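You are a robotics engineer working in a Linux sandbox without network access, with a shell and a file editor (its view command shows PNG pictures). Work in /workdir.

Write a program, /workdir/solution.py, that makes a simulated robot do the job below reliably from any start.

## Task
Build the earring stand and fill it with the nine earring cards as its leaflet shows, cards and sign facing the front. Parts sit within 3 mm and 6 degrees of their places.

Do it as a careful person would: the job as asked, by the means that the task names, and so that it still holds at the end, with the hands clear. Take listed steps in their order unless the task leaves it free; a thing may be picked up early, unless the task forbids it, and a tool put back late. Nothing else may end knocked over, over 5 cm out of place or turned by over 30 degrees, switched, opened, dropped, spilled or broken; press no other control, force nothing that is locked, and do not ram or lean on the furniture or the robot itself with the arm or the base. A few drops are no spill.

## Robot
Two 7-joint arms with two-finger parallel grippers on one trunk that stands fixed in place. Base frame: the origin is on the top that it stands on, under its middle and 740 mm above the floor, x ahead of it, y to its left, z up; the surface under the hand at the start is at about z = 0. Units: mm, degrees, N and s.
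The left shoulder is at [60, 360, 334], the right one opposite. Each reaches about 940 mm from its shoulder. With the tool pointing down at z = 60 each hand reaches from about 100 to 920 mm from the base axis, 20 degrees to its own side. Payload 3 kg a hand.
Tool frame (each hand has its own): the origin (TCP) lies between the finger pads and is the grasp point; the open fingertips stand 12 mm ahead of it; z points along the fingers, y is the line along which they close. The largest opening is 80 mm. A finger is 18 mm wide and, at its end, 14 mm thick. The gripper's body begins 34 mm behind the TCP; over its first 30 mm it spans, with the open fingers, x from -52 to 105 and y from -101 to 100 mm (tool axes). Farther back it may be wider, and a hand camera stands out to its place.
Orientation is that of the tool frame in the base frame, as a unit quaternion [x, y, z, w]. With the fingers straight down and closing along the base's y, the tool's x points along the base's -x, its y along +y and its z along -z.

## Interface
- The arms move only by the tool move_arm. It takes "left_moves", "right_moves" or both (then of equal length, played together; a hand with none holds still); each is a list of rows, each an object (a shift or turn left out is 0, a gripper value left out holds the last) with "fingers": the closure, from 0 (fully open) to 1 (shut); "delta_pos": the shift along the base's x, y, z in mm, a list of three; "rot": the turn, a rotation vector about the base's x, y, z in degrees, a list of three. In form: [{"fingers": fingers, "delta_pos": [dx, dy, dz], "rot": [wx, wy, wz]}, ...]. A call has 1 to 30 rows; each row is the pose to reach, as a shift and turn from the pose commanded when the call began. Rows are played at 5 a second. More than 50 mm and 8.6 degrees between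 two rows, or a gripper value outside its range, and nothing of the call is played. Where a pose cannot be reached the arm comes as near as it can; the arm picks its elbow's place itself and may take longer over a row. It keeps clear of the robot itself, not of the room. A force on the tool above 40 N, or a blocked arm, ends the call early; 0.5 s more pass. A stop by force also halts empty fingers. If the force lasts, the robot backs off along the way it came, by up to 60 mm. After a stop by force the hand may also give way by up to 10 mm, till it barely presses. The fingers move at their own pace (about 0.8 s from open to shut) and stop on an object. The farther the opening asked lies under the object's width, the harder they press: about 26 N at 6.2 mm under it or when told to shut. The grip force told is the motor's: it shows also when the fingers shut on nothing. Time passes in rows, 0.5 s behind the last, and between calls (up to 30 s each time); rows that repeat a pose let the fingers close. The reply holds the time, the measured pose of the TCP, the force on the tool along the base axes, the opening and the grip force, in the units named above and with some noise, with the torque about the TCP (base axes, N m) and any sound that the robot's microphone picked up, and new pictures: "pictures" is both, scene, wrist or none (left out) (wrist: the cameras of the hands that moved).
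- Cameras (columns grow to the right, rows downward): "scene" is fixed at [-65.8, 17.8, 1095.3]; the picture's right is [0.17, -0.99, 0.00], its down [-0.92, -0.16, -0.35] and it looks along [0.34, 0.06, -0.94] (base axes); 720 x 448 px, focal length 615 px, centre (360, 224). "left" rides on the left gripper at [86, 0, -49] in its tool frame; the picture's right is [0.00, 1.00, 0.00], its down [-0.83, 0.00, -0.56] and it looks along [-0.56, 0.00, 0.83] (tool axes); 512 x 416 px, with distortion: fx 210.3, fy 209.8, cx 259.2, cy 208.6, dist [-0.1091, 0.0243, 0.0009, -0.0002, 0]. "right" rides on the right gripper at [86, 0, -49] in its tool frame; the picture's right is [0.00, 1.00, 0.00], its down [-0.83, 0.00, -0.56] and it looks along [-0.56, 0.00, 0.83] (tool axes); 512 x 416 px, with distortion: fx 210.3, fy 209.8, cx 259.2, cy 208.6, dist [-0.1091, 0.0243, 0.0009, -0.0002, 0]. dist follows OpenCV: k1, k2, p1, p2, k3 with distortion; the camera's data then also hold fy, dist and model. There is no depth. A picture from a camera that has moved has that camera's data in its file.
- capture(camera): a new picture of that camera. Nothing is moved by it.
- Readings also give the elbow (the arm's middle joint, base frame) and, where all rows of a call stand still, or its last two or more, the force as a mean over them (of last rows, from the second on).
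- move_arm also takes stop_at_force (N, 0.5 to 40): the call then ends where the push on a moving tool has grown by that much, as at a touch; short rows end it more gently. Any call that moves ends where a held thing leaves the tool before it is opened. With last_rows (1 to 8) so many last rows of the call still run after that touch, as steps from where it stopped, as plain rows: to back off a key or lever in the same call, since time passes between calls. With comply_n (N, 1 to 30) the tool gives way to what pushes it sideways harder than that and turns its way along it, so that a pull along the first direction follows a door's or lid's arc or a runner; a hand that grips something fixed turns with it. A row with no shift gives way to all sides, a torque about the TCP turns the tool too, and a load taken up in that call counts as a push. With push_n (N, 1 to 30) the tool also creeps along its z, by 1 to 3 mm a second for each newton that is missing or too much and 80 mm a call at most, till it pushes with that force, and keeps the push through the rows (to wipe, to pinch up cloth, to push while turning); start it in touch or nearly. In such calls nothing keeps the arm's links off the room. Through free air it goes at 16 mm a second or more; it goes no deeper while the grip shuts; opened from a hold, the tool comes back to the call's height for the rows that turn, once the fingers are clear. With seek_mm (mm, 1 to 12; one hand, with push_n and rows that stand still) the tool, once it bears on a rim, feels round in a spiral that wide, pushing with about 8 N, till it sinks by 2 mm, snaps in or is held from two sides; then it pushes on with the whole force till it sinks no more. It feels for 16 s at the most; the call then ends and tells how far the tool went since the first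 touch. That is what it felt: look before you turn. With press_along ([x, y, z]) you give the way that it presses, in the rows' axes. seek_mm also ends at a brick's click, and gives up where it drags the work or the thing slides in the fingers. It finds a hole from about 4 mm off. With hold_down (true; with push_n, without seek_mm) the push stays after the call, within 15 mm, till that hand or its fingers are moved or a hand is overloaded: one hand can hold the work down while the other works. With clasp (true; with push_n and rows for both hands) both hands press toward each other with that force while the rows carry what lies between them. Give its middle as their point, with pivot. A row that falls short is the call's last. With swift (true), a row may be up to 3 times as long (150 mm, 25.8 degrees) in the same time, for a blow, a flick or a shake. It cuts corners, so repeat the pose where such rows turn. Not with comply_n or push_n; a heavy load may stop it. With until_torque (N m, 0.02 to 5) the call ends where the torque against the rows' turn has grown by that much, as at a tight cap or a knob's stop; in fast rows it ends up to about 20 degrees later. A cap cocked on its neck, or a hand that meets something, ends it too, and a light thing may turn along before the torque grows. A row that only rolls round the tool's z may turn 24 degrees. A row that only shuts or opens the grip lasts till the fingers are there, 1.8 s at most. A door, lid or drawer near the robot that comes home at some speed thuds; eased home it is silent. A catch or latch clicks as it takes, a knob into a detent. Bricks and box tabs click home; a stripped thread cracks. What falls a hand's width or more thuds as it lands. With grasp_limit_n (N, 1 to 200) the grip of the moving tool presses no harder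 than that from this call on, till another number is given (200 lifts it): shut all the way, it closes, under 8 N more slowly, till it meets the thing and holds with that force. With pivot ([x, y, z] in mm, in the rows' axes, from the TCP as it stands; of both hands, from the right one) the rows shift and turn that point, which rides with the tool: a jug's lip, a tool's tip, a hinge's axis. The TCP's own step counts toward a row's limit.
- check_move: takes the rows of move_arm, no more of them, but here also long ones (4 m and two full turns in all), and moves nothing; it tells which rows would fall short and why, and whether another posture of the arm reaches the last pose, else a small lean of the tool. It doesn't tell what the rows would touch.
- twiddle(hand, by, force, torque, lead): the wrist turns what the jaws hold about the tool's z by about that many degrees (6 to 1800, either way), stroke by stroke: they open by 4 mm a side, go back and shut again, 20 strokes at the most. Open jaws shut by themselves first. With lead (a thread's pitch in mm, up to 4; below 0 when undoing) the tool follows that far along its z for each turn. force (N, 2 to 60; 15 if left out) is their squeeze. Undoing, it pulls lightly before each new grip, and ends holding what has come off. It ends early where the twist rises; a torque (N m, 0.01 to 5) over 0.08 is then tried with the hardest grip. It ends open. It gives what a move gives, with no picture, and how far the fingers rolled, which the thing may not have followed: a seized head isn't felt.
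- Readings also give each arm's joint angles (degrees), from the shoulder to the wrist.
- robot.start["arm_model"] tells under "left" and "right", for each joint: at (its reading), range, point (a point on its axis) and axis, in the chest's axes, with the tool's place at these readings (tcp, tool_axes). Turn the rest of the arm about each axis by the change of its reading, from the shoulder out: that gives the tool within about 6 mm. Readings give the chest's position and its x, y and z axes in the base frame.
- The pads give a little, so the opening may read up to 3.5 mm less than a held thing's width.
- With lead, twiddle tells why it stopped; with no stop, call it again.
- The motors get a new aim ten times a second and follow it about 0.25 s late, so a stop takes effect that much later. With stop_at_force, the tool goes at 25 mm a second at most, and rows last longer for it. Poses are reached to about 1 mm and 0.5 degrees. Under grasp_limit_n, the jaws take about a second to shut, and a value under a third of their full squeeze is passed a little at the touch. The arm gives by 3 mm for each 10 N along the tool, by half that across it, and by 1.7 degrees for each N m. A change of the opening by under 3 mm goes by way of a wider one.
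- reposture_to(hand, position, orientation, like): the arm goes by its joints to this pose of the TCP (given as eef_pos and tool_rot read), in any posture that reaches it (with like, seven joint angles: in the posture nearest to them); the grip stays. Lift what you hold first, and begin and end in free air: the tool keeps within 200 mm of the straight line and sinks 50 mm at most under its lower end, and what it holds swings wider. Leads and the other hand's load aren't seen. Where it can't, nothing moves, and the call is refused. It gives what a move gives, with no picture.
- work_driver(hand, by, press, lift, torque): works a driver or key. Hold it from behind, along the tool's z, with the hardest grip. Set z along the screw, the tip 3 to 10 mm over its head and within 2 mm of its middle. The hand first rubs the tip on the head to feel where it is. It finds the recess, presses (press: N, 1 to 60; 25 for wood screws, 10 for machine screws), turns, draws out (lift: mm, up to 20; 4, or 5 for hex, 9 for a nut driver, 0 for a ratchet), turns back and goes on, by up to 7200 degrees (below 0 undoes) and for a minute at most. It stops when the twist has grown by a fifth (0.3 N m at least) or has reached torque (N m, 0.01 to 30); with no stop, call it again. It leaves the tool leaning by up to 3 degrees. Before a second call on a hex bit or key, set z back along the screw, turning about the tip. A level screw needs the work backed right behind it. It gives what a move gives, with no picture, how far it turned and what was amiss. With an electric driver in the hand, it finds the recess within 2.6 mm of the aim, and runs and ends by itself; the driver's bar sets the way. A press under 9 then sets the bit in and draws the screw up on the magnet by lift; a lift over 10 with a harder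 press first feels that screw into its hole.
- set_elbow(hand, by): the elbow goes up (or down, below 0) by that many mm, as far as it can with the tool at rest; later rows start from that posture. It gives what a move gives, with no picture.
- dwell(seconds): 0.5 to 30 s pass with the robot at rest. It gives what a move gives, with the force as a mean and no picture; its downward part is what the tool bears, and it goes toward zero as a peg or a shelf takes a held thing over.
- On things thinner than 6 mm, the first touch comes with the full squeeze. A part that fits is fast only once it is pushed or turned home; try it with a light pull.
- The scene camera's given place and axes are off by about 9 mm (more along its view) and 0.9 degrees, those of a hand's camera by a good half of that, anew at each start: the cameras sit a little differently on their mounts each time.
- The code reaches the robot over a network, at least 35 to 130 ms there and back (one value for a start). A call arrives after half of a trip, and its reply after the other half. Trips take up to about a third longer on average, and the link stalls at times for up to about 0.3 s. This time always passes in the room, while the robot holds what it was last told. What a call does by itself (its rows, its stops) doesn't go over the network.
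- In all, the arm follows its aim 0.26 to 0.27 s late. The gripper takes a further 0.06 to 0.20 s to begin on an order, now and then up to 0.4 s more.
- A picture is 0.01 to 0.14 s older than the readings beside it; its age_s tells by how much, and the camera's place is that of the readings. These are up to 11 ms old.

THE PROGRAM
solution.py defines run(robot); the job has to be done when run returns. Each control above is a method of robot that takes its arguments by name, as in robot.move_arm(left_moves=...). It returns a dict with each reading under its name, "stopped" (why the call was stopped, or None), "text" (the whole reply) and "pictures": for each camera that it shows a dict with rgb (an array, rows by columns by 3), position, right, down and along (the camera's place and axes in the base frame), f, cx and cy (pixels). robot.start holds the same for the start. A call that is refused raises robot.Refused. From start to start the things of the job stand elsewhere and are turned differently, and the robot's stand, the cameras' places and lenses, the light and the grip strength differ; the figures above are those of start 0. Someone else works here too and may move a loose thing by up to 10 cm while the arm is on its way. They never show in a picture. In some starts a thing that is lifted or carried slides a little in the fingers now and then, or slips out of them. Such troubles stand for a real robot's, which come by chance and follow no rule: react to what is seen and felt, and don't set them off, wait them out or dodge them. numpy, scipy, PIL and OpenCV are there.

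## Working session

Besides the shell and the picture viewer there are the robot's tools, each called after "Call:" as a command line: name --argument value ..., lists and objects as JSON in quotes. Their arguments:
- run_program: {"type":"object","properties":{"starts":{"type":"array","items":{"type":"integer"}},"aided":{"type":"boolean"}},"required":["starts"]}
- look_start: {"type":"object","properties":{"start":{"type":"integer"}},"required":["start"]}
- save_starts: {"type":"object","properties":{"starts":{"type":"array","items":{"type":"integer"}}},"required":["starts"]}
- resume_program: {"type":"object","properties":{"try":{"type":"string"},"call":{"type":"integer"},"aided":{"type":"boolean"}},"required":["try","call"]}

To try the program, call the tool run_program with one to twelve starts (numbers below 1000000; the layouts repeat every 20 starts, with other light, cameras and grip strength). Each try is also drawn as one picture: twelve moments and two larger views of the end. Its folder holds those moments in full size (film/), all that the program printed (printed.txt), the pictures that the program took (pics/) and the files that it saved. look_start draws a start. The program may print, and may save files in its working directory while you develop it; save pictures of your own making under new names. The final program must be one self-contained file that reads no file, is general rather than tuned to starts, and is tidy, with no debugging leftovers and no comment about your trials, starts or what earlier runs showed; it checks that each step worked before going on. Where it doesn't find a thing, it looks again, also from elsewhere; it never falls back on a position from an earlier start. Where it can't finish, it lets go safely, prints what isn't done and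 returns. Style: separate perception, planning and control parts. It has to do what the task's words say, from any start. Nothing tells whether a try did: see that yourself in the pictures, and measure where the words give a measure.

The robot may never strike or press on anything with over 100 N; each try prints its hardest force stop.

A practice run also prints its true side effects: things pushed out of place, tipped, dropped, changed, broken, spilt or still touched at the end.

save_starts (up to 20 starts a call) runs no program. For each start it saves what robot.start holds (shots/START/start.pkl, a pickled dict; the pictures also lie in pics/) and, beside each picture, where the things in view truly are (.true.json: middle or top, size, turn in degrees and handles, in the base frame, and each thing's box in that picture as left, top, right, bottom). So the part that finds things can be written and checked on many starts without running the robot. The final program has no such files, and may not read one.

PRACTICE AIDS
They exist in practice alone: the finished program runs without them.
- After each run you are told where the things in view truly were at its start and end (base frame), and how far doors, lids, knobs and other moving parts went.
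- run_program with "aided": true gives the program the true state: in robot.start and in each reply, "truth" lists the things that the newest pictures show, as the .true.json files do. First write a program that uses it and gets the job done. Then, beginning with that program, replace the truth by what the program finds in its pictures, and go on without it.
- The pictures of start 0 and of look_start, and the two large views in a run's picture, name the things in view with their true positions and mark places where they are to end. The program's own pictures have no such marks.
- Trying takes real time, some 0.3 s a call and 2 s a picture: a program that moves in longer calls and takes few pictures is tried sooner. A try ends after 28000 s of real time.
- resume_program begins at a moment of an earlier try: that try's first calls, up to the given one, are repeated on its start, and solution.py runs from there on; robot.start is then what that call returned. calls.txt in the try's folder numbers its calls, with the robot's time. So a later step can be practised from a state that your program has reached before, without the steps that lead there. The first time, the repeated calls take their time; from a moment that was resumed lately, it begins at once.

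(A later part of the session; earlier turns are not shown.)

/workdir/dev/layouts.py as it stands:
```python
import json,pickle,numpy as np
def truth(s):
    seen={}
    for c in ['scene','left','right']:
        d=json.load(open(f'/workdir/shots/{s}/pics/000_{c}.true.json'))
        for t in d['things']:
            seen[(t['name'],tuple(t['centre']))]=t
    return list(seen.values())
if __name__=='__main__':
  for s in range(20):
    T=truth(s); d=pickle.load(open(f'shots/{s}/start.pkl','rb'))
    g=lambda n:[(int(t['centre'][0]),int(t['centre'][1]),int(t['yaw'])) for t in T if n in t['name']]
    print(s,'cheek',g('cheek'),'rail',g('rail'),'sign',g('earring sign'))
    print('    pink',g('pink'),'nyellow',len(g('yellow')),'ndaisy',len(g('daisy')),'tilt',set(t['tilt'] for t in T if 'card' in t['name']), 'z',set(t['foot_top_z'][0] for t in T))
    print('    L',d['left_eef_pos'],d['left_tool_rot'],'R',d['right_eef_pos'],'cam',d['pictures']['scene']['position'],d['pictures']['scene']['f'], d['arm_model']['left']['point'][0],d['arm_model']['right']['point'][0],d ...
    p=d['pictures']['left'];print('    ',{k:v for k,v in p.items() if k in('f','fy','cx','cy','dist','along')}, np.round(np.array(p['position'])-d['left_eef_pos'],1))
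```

Call:
run_program --starts '[0]' --aided true

```text
start 0: the program ran to its end; ended at 36 s after 30 calls; force stops 0; side effects: none; picture: runs/004_start0/film.png
truly, at the start (base frame, mm): stepped cheek middle [282.0, -97.0, 66.0], turned -85.0 degrees; sign post middle [381.0, -88.0, 112.0], turned -85.0 degrees; stepped cheek middle [285.0, -141.0, 66.0], turned -85.0 degrees; sign post middle [385.0, -132.0, 112.0], turned -85.0 degrees; slotted rail middle [346.0, -209.0, 10.0], turned -1.0 degrees; slotted rail middle [391.0, -254.0, 10.0], turned 2.0 degrees; slotted rail middle [287.0, -339.0, 10.0], turned 11.0 degrees; earring sign middle [428.0, 361.0, 18.0], turned -107.0 degrees; pink drop earring card middle [235.0, 308.0, 38.0], turned -87.0 degrees; daisy earring card middle [231.0, 367.0, 38.0], turned -87.0 degrees; pink drop earring card middle [280.0, 311.0, 38.0], turned -87.0 degrees; daisy earring card middle [276.0, 370.0, 38.0], turned -87.0 degrees; yellow hoop earring card middle [238.0, 249.0, 38.0], turned -87.0 degrees; daisy earring card middle [321.0, 372.0, 38.0], turned -87.0 degrees; yellow hoop earring card middle [283.0, 252.0, 38.0], turned -87.0 degrees; pink drop earring card middle [324.0, 313.0, 38.0], turned -87.0 degrees
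truly, at the end (base frame, mm): stepped cheek middle [282.0, -97.0, 66.0], turned -85.0 degrees; sign post middle [381.0, -88.0, 112.0], turned -85.0 degrees; stepped cheek middle [285.0, -141.0, 66.0], turned -85.0 degrees; sign post middle [385.0, -132.0, 112.0], turned -85.0 degrees; slotted rail middle [346.0, -209.0, 10.0], turned -1.0 degrees; slotted rail middle [391.0, -254.0, 10.0], turned 2.0 degrees; slotted rail middle [287.0, -339.0, 10.0], turned 11.0 degrees; earring sign middle [428.0, 361.0, 18.0], turned -107.0 degrees; pink drop earring card middle [235.0, 308.0, 38.0], turned -87.0 degrees; daisy earring card middle [231.0, 367.0, 38.0], turned -87.0 degrees; pink drop earring card middle [280.0, 311.0, 38.0], turned -87.0 degrees; daisy earring card middle [276.0, 370.0, 38.0], turned -87.0 degrees; yellow hoop earring card middle [238.0, 249.0, 38.0], turned -87.0 degrees; daisy earring card middle [321.0, 372.0, 38.0], turned -87.0 degrees; yellow hoop earring card middle [283.0, 252.0, 38.0], turned -87.0 degrees; pink drop earring card middle [324.0, 313.0, 38.0], turned -87.0 degrees
0, 367.0, 38.0], 'size': [50.0, 5.0, 66.0], 'yaw': -87.0, 'tilt': 4, 'foot_top_z': [5.0, 71.0]}, {'name': 'pink drop earring card', 'centre': [280.0, 311.0, 38.0], 'size': [50.0, 5.0, 66.0], 'yaw': -87.0, 'tilt': 4, 'foot_top_z': [5.0, 71.0]}, {'name': 'daisy earring card', 'centre': [276.0, 370.0, 38.0], 'size': [50.0, 5.0, 66.0], 'yaw': -87.0, 'tilt': 4, 'foot_top_z': [5.0, 71.0]}, {'name': 'yellow hoop earring card', 'centre': [238.0, 249.0, 38.0], 'size': [50.0, 5.0, 66.0], 'yaw': -87.0, 'tilt': 4, 'foot_top_z': [5.0, 71.0]}, {'name': 'daisy earring card', 'centre': [321.0, 372.0, 38.0], 'size': [50.0, 5.0, 66.0], 'yaw': -87.0, 'tilt': 4, 'foot_top_z': [5.0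, 71.0]}, {'name': 'yellow hoop earring card', 'centre': [283.0, 252.0, 38.0], 'size': [50.0, 5.0, 66.0], 'yaw': -87.0, 'tilt': 4, 'foot_top_z': [5.0, 71.0]}, {'name': 'pink drop earring card', 'centre': [324.0, 313.0, 38.0], 'size': [50.0, 5.0, 66.0], 'yaw': -87.0, 'tilt': 4, 'foot_top_z': [5.0, 71.0]}]
left to [400. 300. 330.] err [-1.3  0.8 -0.2] [0.11 0.23 0.11] F [-0.2, -0.1, -0.3] w 79.8 q [-9.9, -38.8, 18.3, 153.3, 12.5, 64.7, -0.8] None t 27.8
right to [ 400. -350.  330.] err [-0.5  0.8 -1.2] [ 0.23 -0.11  0.11] F [-0.1, 0.2, -0.6] w 79.8 q [10.7, -38.3, -8.3, 154.5, -5.5, 63.5, 6.5] None t 29.8
right to [ 356.5 -300.   193.7] err [-1.83  0.5   0.46] [ 0.   -0.02  0.  ] F [1.2, 0.5, 0.4] w 79.8 q [15.8, -12.2, -6.8, 152.4, 3.4, 68.6, 7.4] None t 31.6
right to [ 289.  -344.8   84.3] err [16.41 10.75 25.66] [ -5.81   6.76 -18.24] F [0.2, 0.7, 0.1] w 79.8 q [-51.0, -56.8, 83.6, 173.7, 76.2, 61.6, -103.3] None t 35.6
t: 35.6
left_eef_pos: [398.8, 300.7, 329.7]
left_tool_rot: [0.0, 1.0, 0.001, -0.002]
left_wrist_force: [0.5, 0.1, -0.3]
left_torque: [0.03, -0.03, -0.03]
left_width: 79.8
left_grasp_force: 0.1
left_joint angles: [-9.9, -38.7, 18.3, 153.3, 12.4, 64.7, -0.9]
left_elbow: [-68.0, 308.0, 631.0]
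right_eef_pos: [305.4, -334.0, 110.0]
right_tool_rot: [-0.511, 0.859, 0.025, -0.034]
right_wrist_force: [0.2, 0.7, 0.1]
right_torque: [0.02, 0.03, 0.02]
right_width: 79.8
right_grasp_force: 0.1
right_joint angles: [-51.0, -56.8, 83.6, 173.7, 76.2, 61.6, -103.3]
right_elbow: [-39.9, -108.4, 516.7]
right hand out of reach, approached as far as the arm can: row 9 (row 9: the arm would meet the robot's body; short by 7.0 mm and 4.0 degrees)
right joints allow a turn about the tool's z of: [20.0, -100.0]
chest position: [-0.1, -0.0, 334.2]
chest axes: [[1.0, 0.0, 0.0], [0.0, 1.0, 0.0], [0.0, 0.0, 1.0]]
```

```bash
cd /workdir; ls -R runs/004_start0; cut -c1-260 runs/004_start0/printed.txt | head -70; cat runs/004_start0/calls.txt | cut -c1-200| head -5
```

```text
runs/004_start0:
calls.txt
film
film.png
log.pkl
pics
printed.txt
solution.py

runs/004_start0/film:
00_0s.png
01_5s.png
02_5s.png
03_11s.png
04_16s.png
05_16s.png
06_23s.png
07_23s.png
08_28s.png
09_36s.png
10_36s.png
11_36s.png

runs/004_start0/pics:
000_left.json
000_left.png
000_right.json
000_right.png
000_scene.json
000_scene.png
002_left.json
002_left.png
004_left.json
004_left.png
007_left.json
007_left.png
009_left.json
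009_left.png
011_left.json
011_left.png
014_left.json
014_left.png
016_left.json
016_left.png
020_left.json
020_left.png
023_left.json
023_left.png
026_left.json
026_left.png
028_left.json
028_left.png
033_right.json
033_right.png
036_right.json
036_right.png
/workdir/runs/004_start0 ['.link', 'solution.py', 'printed.txt', 'pics'] True 2
['Refused', 'start']
[{'name': 'stepped cheek', 'centre': [282.0, -97.0, 66.0], 'size': [6.0, 127.0, 120.0], 'yaw': -85.0, 'tilt': 0, 'foot_top_z': [6.0, 126.0]}, {'name': 'sign post', 'centre': [381.0, -88.0, 112.0], 'size': [12.0, 12.0, 212.0], 'yaw': -85.0, 'tilt': 0, 'foot_top
left to [465.  340.  253.4] err [ 1.08  0.9  -0.28] [-0.09  0.18 -0.13] F [1.0, -0.2, 0.4] w 79.8 q [2.2, -25.3, 0.6, 164.9, -1.9, 19.8, 4.3] None t 1.6
dict_keys(['stopped', 'text', 'taken', 'truth', 'pictures']) taken
t: 1.6
left_eef_pos: [466.1, 340.9, 253.1]
left_tool_rot: [0.001, 0.984, -0.001, 0.179]
left_wrist_force: [1.0, -0.2, 0.4]
left_mean force: [-0.14, 0.03, -0.26]
left_torque: [0.0, 0.0, 0.0]
left_width: 79.8
left_grasp_force: 0.1
left_joint angles: [2.2, -25.3, 0.6, 164.9, -1.9, 19.8, 4.3]
left_elbow: [1.3, 360.5, 654.3]
right_eef_pos: [536.6, -125.1, 380.7]
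right_tool_rot: [0.0, 1.0, 0.0, 0.0]
right_wrist_force: [-0.4, -0.5, 0.4]
right_mean force: [-0.16, 0.07, -0.27]
right_torque: [0.0, -0.01, 0.02]
right_width: 79.8
right_grasp_force: 0.1
right_joint angles: [21.5, -4.7, 4.5, 116.7, 0.4, 67.9, 25.9]
right_elbow: [109.6, -336.0, 656.8]
left joints allow a turn about the tool's z of: [260.0, -160.0]
chest position: [-0.1, -0.0, 334.2]
chest axes: [[1.0, 0.0, 0.0], [0.0, 1.0, 0.0], [0.0, 0.0, 1.0]]
left to [575.1 480.  240.3] err [ 1.38  0.6  -1.79] [-0.09  0.29 -0.13] F [0.6, -1.1, 0.3] w 79.8 q [4.3, -1.7, -17.2, 142.9, 12.6, 19.1, -24.3] None t 3.6
left to [575.1 340.  240.3] err [-0.22 -1.5   0.01] [ 0.02  0.18 -0.11] F [-0.6, 0.6, 0.3] w 79.8 q [8.3, -4.2, -6.2, 146.3, -3.7, 17.4, 5.3] None t 5.4
left to [575.1 200.  240.3] err [-0.02  0.4  -0.29] [ 0.02  0.18 -0.11] F [0.1, 0.2, -0.2] w 79.8 q [13.3, -0.3, 3.7, 140.7, -16.6, 20.6, 31.4] None t 7.2
left to [529.5 200.  155.8] err [ 0.38 -1.2  -0.33] [ 0.12 -0.04 -0.11] F [0.6, 0.6, 1.0] w 79.8 q [13.5, 6.8, 5.4, 141.9, -6.0, 26.0, 24.0] None t 8.8
left to [529.5 340.  155.8] err [ 0.08  1.1  -2.53] [ 0.12 -0.04 -0.11] F [-0.3, -0.6, -0.3] w 79.8 q [3.3, 3.4, -0.9, 147.2, -0.7, 23.5, 2.9] None t 10.7
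left to [529.5 480.  155.8] err [-0.32 -0.5  -0.53] [ 0.12 -0.04 -0.11] F [0.4, -0.2, -0.4] w 79.8 q [-6.5, 5.1, -7.7, 144.4, 4.8, 24.8, -18.4] None t 12.5
left to [420. 400. 330.] err [-0.6  1.3 -2.2] [ 0.   -0.11  0.23] F [0.2, -0.5, -0.6] w 79.8 q [-4.2, -33.2, -2.2, 151.4, -1.4, 61.7, -5.2] None t 14.3
left to [294.7 310.  195.8] err [-0.85 -0.9   1.33] [ 0.14 -0.07  0.09] F [-0.4, -0.7, -0.2] w 79.8 q [4.0, -28.3, 6.2, 166.0, 7.1, 66.2, 4.7] None t 16.4
[{'name': 'stepped cheek', 'centre': [282.0, -97.0, 66.0], 'size': [6.0, 127.0, 120.0], 'yaw': -85.0, 'tilt': 0, 'foot_top_z': [6.0, 126.0]}, {'name': 'sign post', 'centre': [381.0, -88.0, 112.0], 'size': [12.0, 12.0, 212.0], 'yaw': -85.0, 'tilt': 0, 'foot_top
left to [400. 200. 330.] err [-0.1 -1.   1.1] [ 0.23  0.23 -0.23] F [0.1, 0.1, 0.8] w 79.8 q [8.6, -31.4, 15.6, 148.5, 8.9, 62.5, 17.6] None t 18.3
left to [322.2  90.  263.5] err [-1.27  0.3  -0.24] [ 0.11 -0.13 -0.03] F [-1.1, 1.1, -0.1] w 79.8 q [15.4, -11.5, 21.6, 139.6, 21.2, 76.8, 26.1] None t 20.0
[{'name': 'stepped cheek', 'centre': [282.0, -97.0, 66.0], 'size': [6.0, 127.0, 120.0], 'yaw': -85.0, 'tilt': 0, 'foot_top_z': [6.0, 126.0]}, {'name': 'sign post', 'centre': [381.0, -88.0, 112.0], 'size': [12.0, 12.0, 212.0], 'yaw': -85.0, 'tilt': 0, 'foot_top
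left to [304.8  91.6 120. ] err [ 0.36 -1.62 -0.74] [ 0.22 -0.13 -0.03] F [-0.4, 0.2, -0.3] w 79.8 q [21.1, 0.6, 27.4, 153.2, -5.0, 40.4, -7.3] None t 22.6
left to [294.3 -31.4 179. ] err [ 0.44 -0.49  0.53] [-0.    0.22  0.23] F [-0.4, 0.1, -0.2] w 79.8 q [35.9, -3.6, 27.1, 154.0, 44.1, 13.4, -63.3] None t 24.9
[{'name': 'stepped cheek', 'centre': [282.0, -97.0, 66.0], 'size': [6.0, 127.0, 120.0], 'yaw': -85.0, 'tilt': 0, 'foot_top_z': [6.0, 126.0]}, {'name': 'sign post', 'centre': [381.0, -88.0, 112.0], 'size': [12.0, 12.0, 212.0], 'yaw': -85.0, 'tilt': 0, 'foot_top
left to [400. 300. 330.] err [-1.3  0.8 -0.2] [0.11 0.23 0.11] F [-0.2, -0.1, -0.3] w 79.8 q [-9.9, -38.8, 18.3, 153.3, 12.5, 64.7, -0.8] None t 27.8
right to [ 400. -350.  330.] err [-0.5  0.8 -1.2] [ 0.23 -0.11  0.11] F [-0.1, 0.2, -0.6] w 79.8 q [10.7, -38.3, -8.3, 154.5, -5.5, 63.5, 6.5] None t 29.8
right to [ 356.5 -300.   193.7] err [-1.83  0.5   0.46] [ 0.   -0.02  0.  ] F [1.2, 0.5, 0.4] w 79.8 q [15.8, -12.2, -6.8, 152.4, 3.4, 68.6, 7.4] None t 31.6
right to [ 289.  -344.8   84.3] err [16.41 10.75 25.66] [ -5.81   6.76 -18.24] F [0.2, 0.7, 0.1] w 79.8 q [-51.0, -56.8, 83.6, 173.7, 76.2, 61.6, -103.3] None t 35.6
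t: 35.6
left_eef_pos: [398.8, 300.7, 329.7]
left_tool_rot: [0.0, 1.0, 0.001, -0.002]
left_wrist_force: [0.5, 0.1, -0.3]
left_torque: [0.03, -0.03, -0.03]
left_width: 79.8
left_grasp_force: 0.1
left_joint angles: [-9.9, -38.7, 18.3, 153.3, 12.4, 64.7, -0.9]
left_elbow: [-68.0, 308.0, 631.0]
right_eef_pos: [305.4, -334.0, 110.0]
right_tool_rot: [-0.511, 0.859, 0.025, -0.034]
right_wrist_force: [0.2, 0.7, 0.1]
right_torque: [0.02, 0.03, 0.02]
right_width: 79.8
right_grasp_force: 0.1
right_joint angles: [-51.0, -56.8, 83.6, 173.7, 76.2, 61.6, -103.3]
right_elbow: [-39.9, -108.4, 516.7]
right hand out of reach, approached as far as the arm can: row 9 (row 9: the arm would meet the robot's body; short by 7.0 mm and 4.0 degrees)
right joints allow a turn about the tool's z of: [20.0, -100.0]
chest position: [-0.1, -0.0, 334.2]
chest axes: [[1.0, 0.0, 0.0], [0.0, 1.0, 0.0], [0.0, 0.0, 1.0]]
1 1.6 s move_arm
2 1.6 s capture
3 3.6 s move_arm
4 3.6 s capture
5 5.4 s move_arm
```

View /workdir/runs/004_start0/film.png

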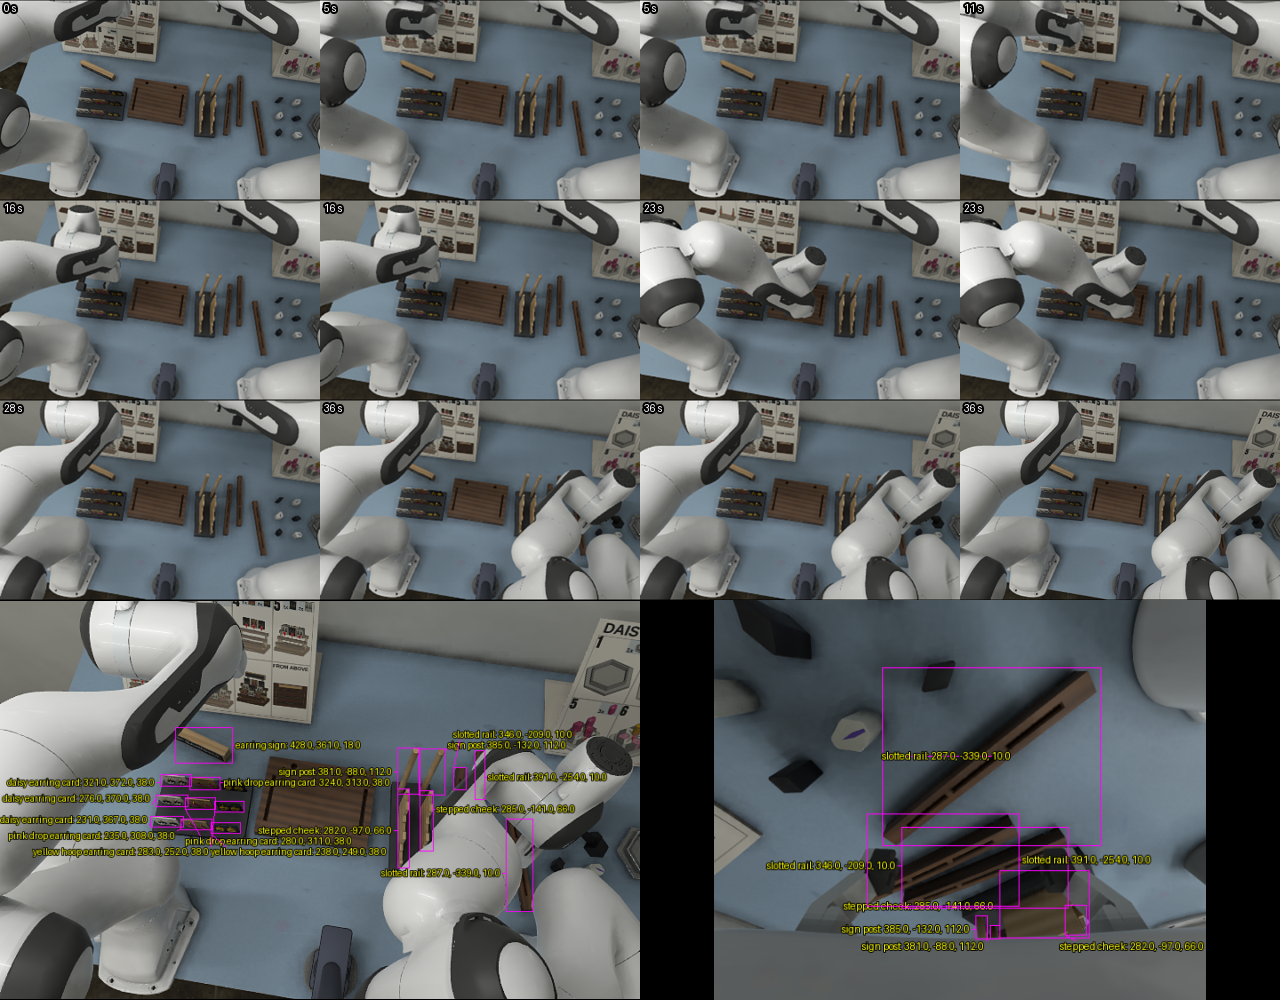

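```bash
cd /workdir; cat > dev/mont.py <<'E'
import sys,pickle,cv2,numpy as np
def mont(ims,cols,out):
    ims=list(ims)
    H=max(i.shape[0] for i in ims);W=max(i.shape[1] for i in ims)
    ims=[cv2.copyMakeBorder(i,0,H-i.shape[0],0,W-i.shape[1],0) for i in ims]
    while len(ims)%cols: ims.append(ims[0]*0)
    cv2.imwrite(out,np.vstack([np.hstack(ims[i:i+cols]) for i in range(0,len(ims),cols)]))
if __name__=='__main__':
    L=pickle.load(open(sys.argv[1]+'/log.pkl','rb')); sc=float(sys.argv[2]); cols=int(sys.argv[3])
    ims=[]
    for i in map(int,sys.argv[4:]):
        im=L[i]['pic']['rgb'][::-1,::-1,::-1][66:]
        im=cv2.resize(im,None,fx=sc,fy=sc,interpolation=cv2.INTER_CUBIC); cv2.putText(im,f"{i} {L[i]['name']}",(5,20),0,.6,(0,255,255),1); ims.append(im)
    mont(ims,cols,'/workdir/view/a.png')
E
python3 dev/mont.py runs/004_start0 1.8 2 0 2 3 4 5 6
```

```text
(no output)
```

View /workdir/view/a.png

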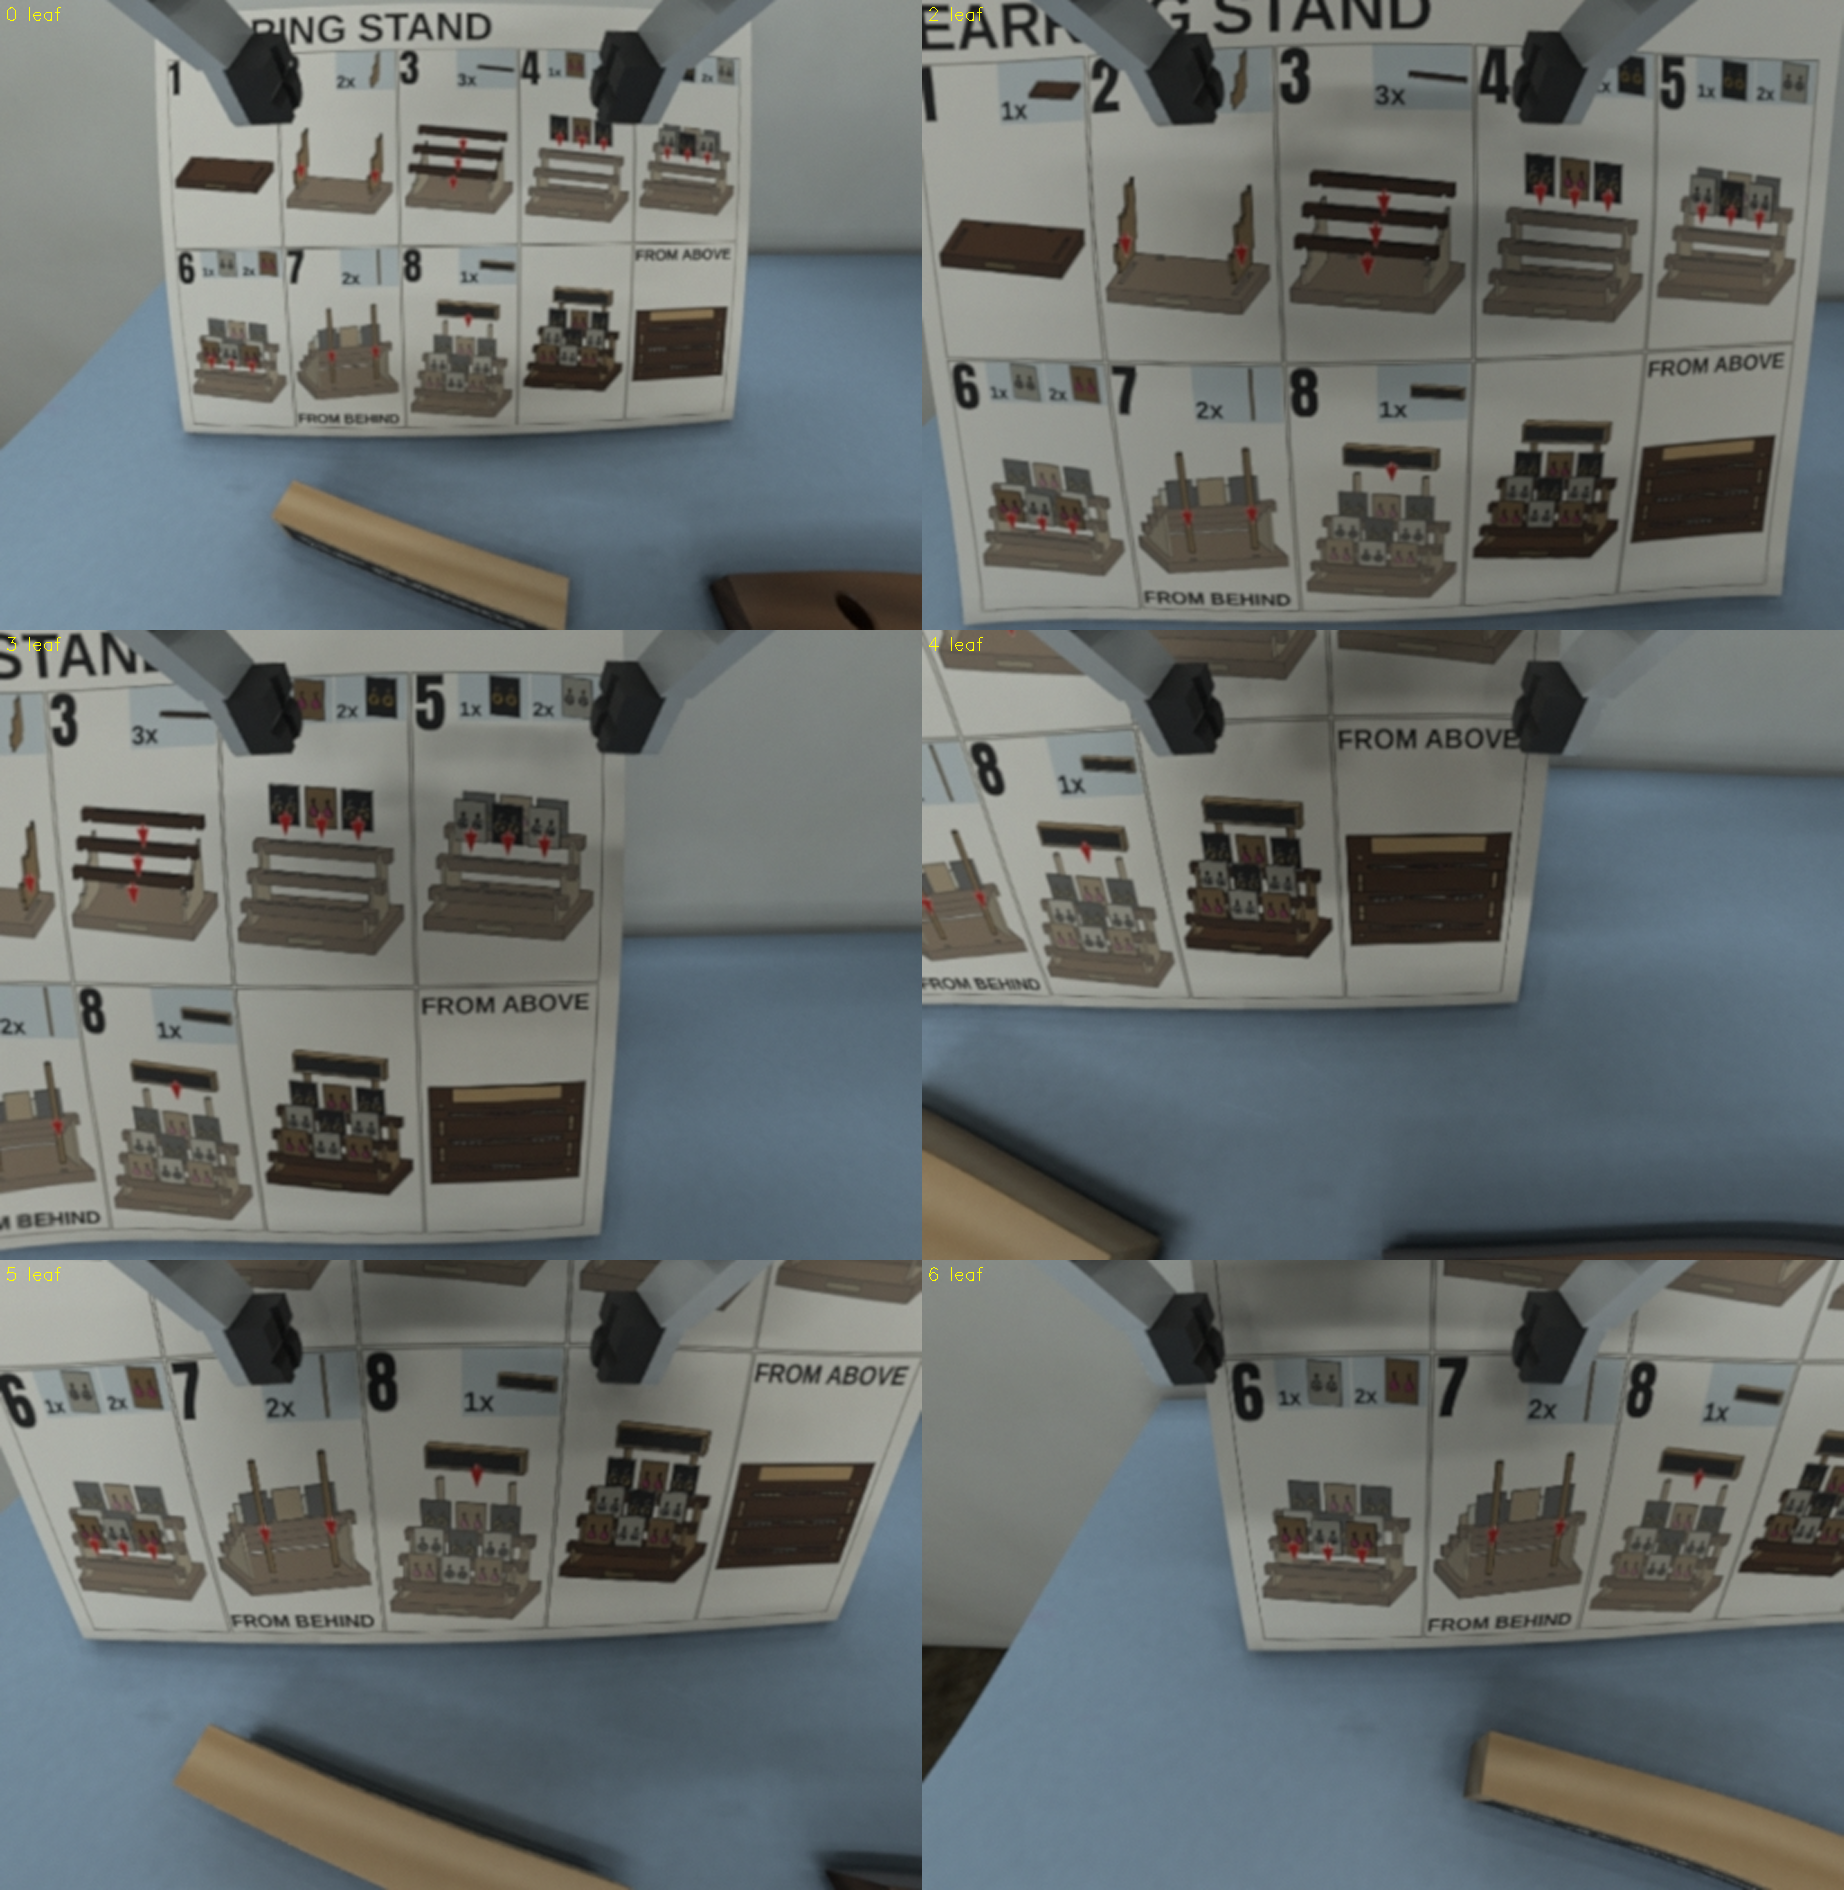

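```bash
cd /workdir; python3 dev/mont.py runs/004_start0 1.8 2 7 8 9 10 11 12
```

```text
(no output)
```

View /workdir/view/a.png

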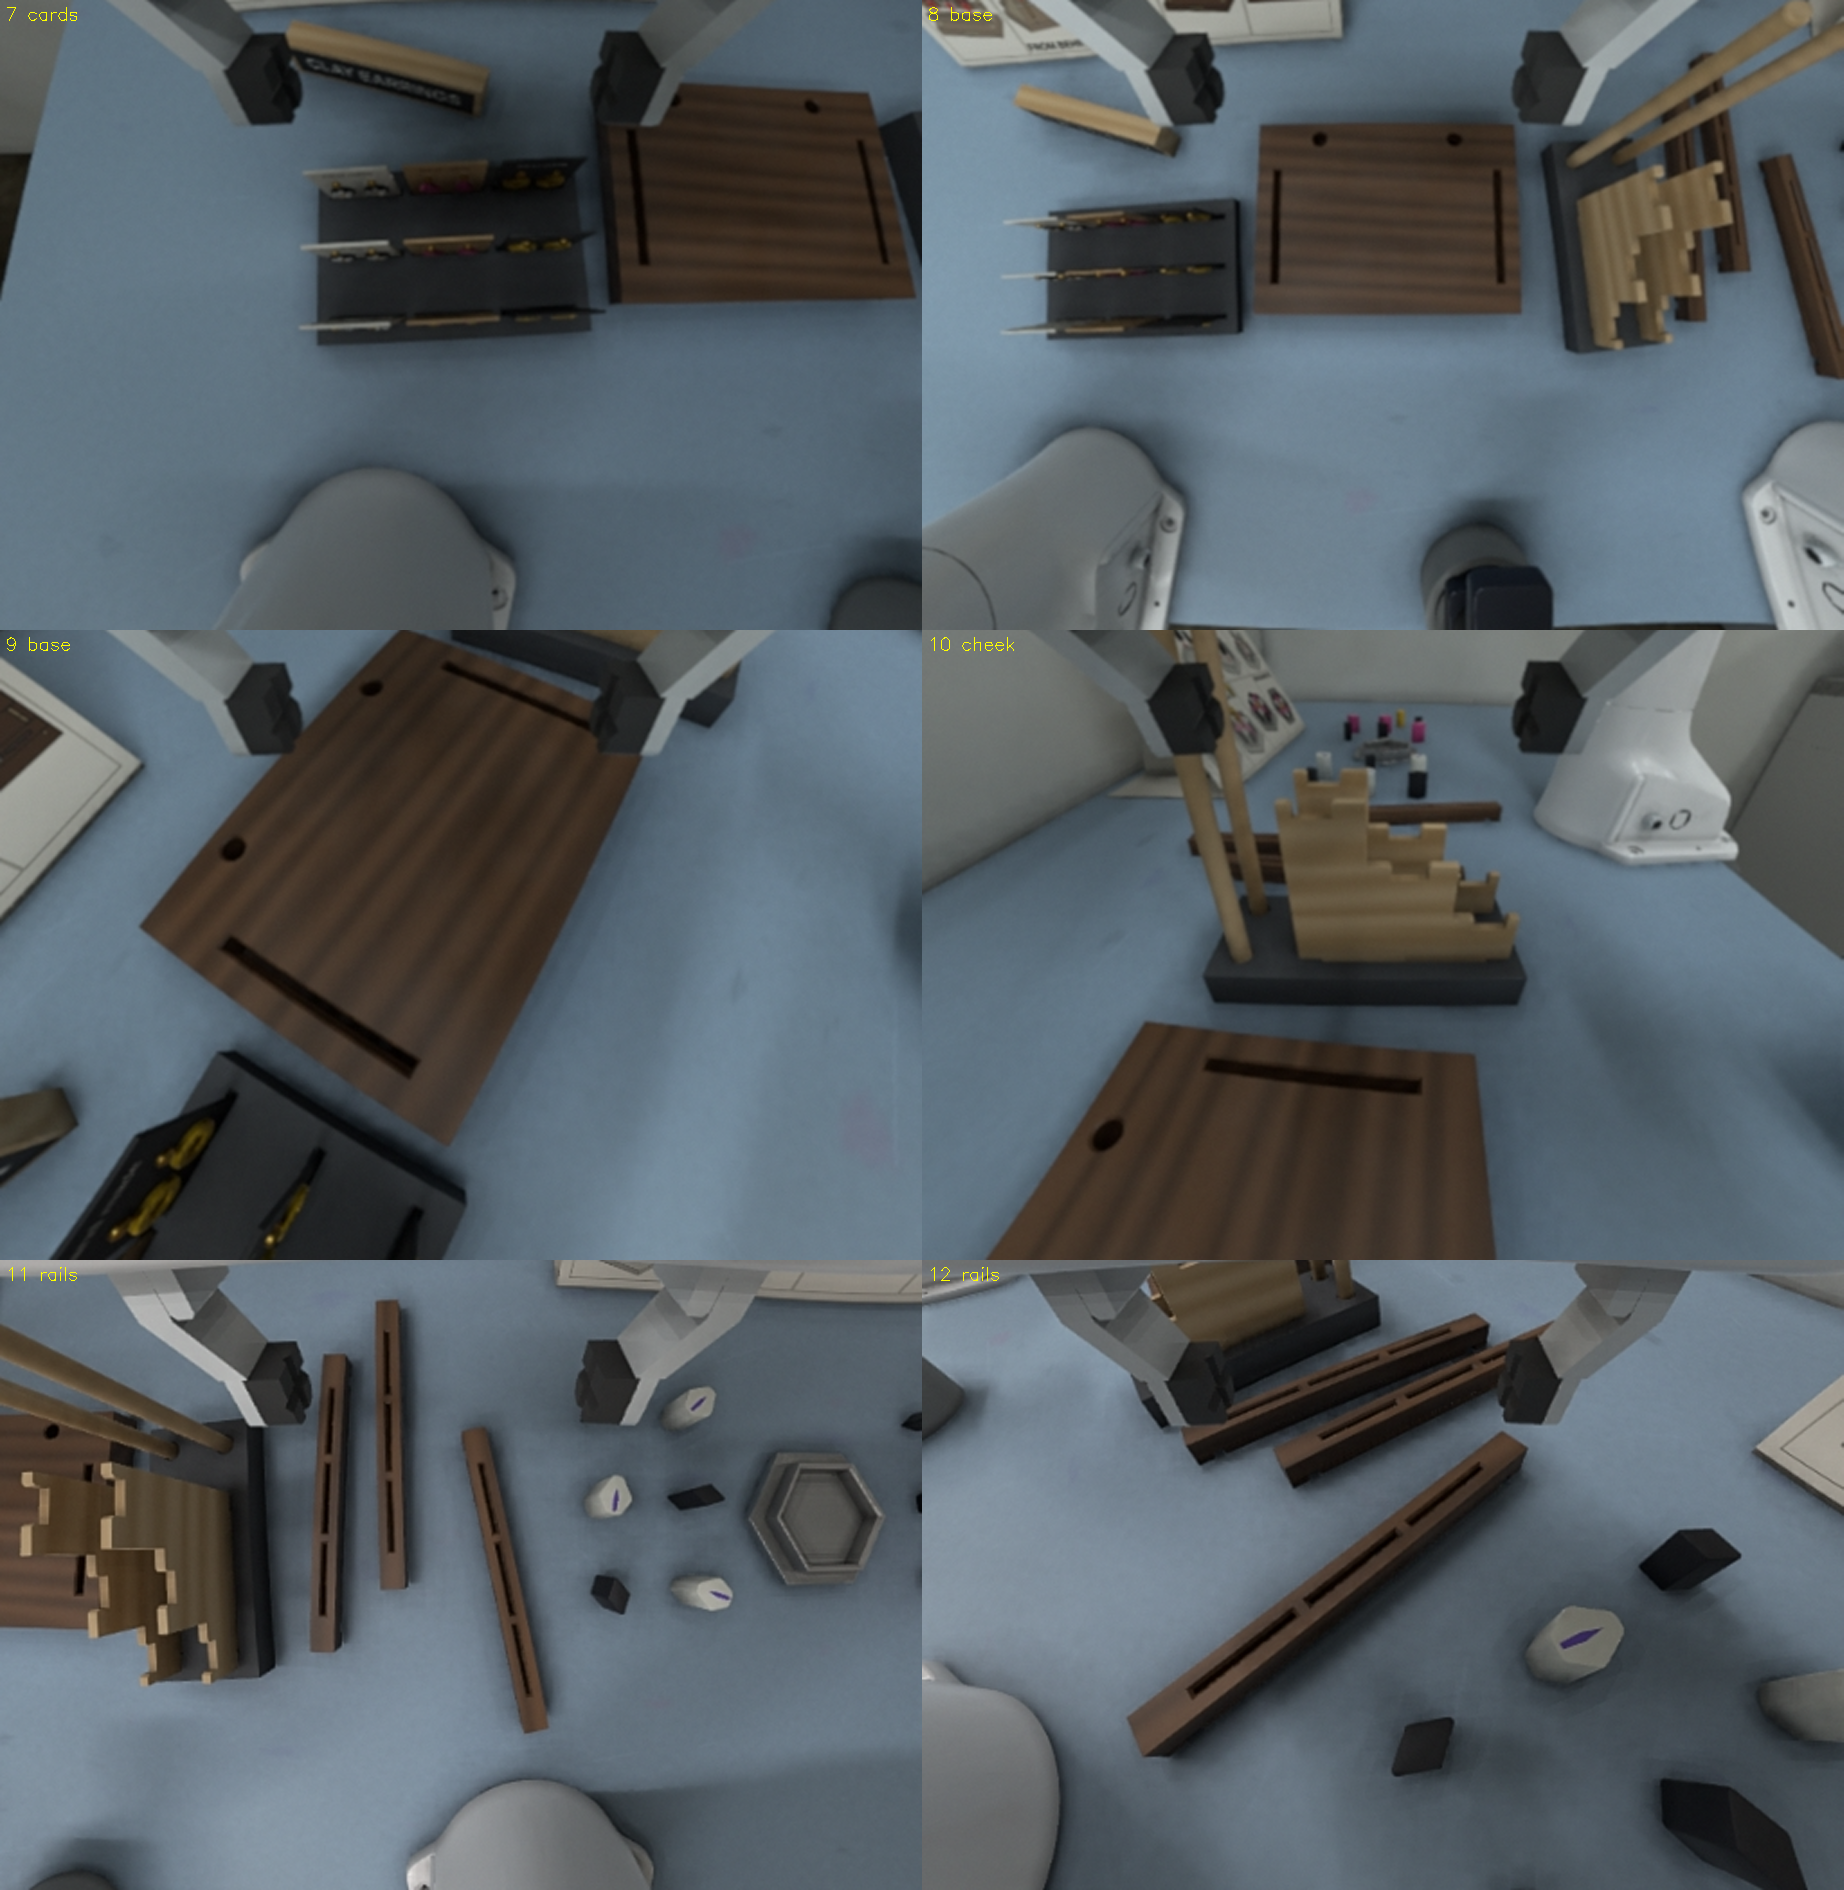

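```bash
cd /workdir
python3 - <<'E'
import pickle,numpy as np
from scipy.spatial.transform import Rotation as Rot
np.set_printoptions(suppress=True,precision=3,linewidth=200)
L=pickle.load(open('runs/004_start0/log.pkl','rb'))
S=pickle.load(open('shots/0/start.pkl','rb'))
def fk(m,q):
    R=np.eye(3);t=np.zeros(3)
    for a,p,d in zip(m['axis'],m['point'],np.array(q)-m['at']):
        a=np.array(a)/np.linalg.norm(a);r=Rot.from_rotvec(a*d,degrees=True).as_matrix();p=np.array(p)
        t=t+R@(p-r@p);R=R@r
    return R@m['tcp']+t+[0,0,334],R@np.array(m['tool_axes']).T
def rel(p,r,h):
    R=Rot.from_quat(r[h+'_tool_rot']).as_matrix();C=np.array([p['right'],p['down'],p['along']]).T
    return R.T@(p['position']-np.array(r[h+'_eef_pos'])),Rot.from_matrix(R.T@C).as_euler('xyz',degrees=True)
for e in L:
    h=e['hand'];r=e['read'];p=e['pic']
    fp,fR=fk(S['arm_model'][h],r[h+'_joint angles'])
    print(h,*rel(p,r,h),'fk',fp-r[h+'_eef_pos'],Rot.from_matrix(fR@Rot.from_quat(r[h+'_tool_rot']).as_matrix().T).as_rotvec(degrees=True),p['age_s'])
for s in range(8):
    S=pickle.load(open(f'shots/{s}/start.pkl','rb'))
    print(s,*rel(S['pictures']['left'],S,'left'),*rel(S['pictures']['right'],S,'right'))
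import cv2
ims=[]
for s in range(12):
    S=pickle.load(open(f'shots/{s}/start.pkl','rb'))
    for h in('left','right'): ims.append(S['pictures'][h]['rgb'][200:400,50:470,::-1])
import sys;sys.path.append('dev');from mont import mont
mont(ims,4,'view/a.png')
E
```

```text
left [ 86.391  -0.155 -49.815] [-34.199   0.064  90.085] fk [-0.118 -0.363  0.169] [ 0.069 -0.002 -0.036] 0.051
left [ 86.43   -0.154 -49.517] [-34.28   0.04  90.11] fk [-0.23   0.233  0.12 ] [ 0.06  -0.043  0.008] 0.025
left [ 86.31    0.012 -49.464] [-34.209  -0.074  90.104] fk [-0.339  0.359 -0.659] [-0.055  0.108  0.037] 0.043
left [ 86.238  -0.487 -49.651] [-34.179  -0.061  90.083] fk [ 0.071 -0.682 -0.106] [-0.068  0.039 -0.088] 0.028
left [ 86.313  -0.287 -49.447] [-34.259   0.018  90.055] fk [-0.517  0.075 -0.369] [0.019 0.049 0.009] 0.046
left [ 86.402  -0.387 -49.557] [-34.279   0.005  90.053] fk [ 0.327 -0.565  0.425] [-0.02  -0.06  -0.022] 0.054
left [ 86.522  -0.188 -49.368] [-34.273   0.006  90.058] fk [0.223 0.673 0.357] [ 0.011 -0.118  0.103] 0.028
left [ 86.75   -0.118 -49.353] [-34.257   0.01   90.105] fk [ 0.272 -0.276  0.317] [-0.054 -0.065 -0.004] 0.037
left [ 86.46   -0.161 -49.528] [-34.167   0.094  90.105] fk [ 0.286  0.321 -0.083] [0.018 0.07  0.01 ] 0.046
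left [ 86.301  -0.241 -49.382] [-34.228  -0.018  90.116] fk [-0.056  0.288  0.02 ] [-0.038  0.075 -0.031] 0.053
left [ 85.645  -0.665 -49.291] [-34.208   0.019  90.162] fk [-0.084 -0.16   0.185] [-0.051 -0.094 -0.082] 0.027
right [ 85.963   0.    -49.118] [-34.181   0.063  90.103] fk [-0.176  0.144  0.181] [0.    0.024 0.062] 0.044
right [ 86.094  -0.061 -49.052] [-34.265   0.067  90.127] fk [-0.283 -0.32  -0.008] [ 0.012  0.025 -0.073] 0.046
0 [ 86.5  -0.5 -49.4] [-34.237   0.033  90.116] [ 85.7  -0.5 -48.9] [-34.213   0.037  90.121]
1 [ 86.501  -0.227 -49.8  ] [-34.213   0.002  90.069] [ 86.   -0.5 -49.4] [-34.221  -0.005  89.958]
2 [ 86.4   0.1 -49.6] [-34.195   0.034  90.021] [ 85.8  -0.2 -49. ] [-34.221   0.041  89.997]
3 [ 86.1  -1.  -49.5] [-34.221   0.05   89.963] [ 85.8  -0.2 -49.1] [-34.211   0.05   89.963]
4 [ 86.3  -0.6 -49.5] [-34.229  -0.01   89.977] [ 86.    0.  -48.9] [-34.224  -0.006  89.971]
5 [ 85.4   0.6 -49.8] [-34.262  -0.001  90.029] [ 85.9    -0.098 -49.   ] [-34.262   0.062  90.023]
6 [ 86.3   0.  -49.7] [-34.262   0.058  90.016] [ 85.7   0.1 -49.1] [-34.265   0.045  90.024]
7 [ 86.7   0.3 -49.8] [-34.183  -0.099  89.94 ] [ 86.   -0.4 -49.2] [-34.167  -0.105  89.95 ]
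```

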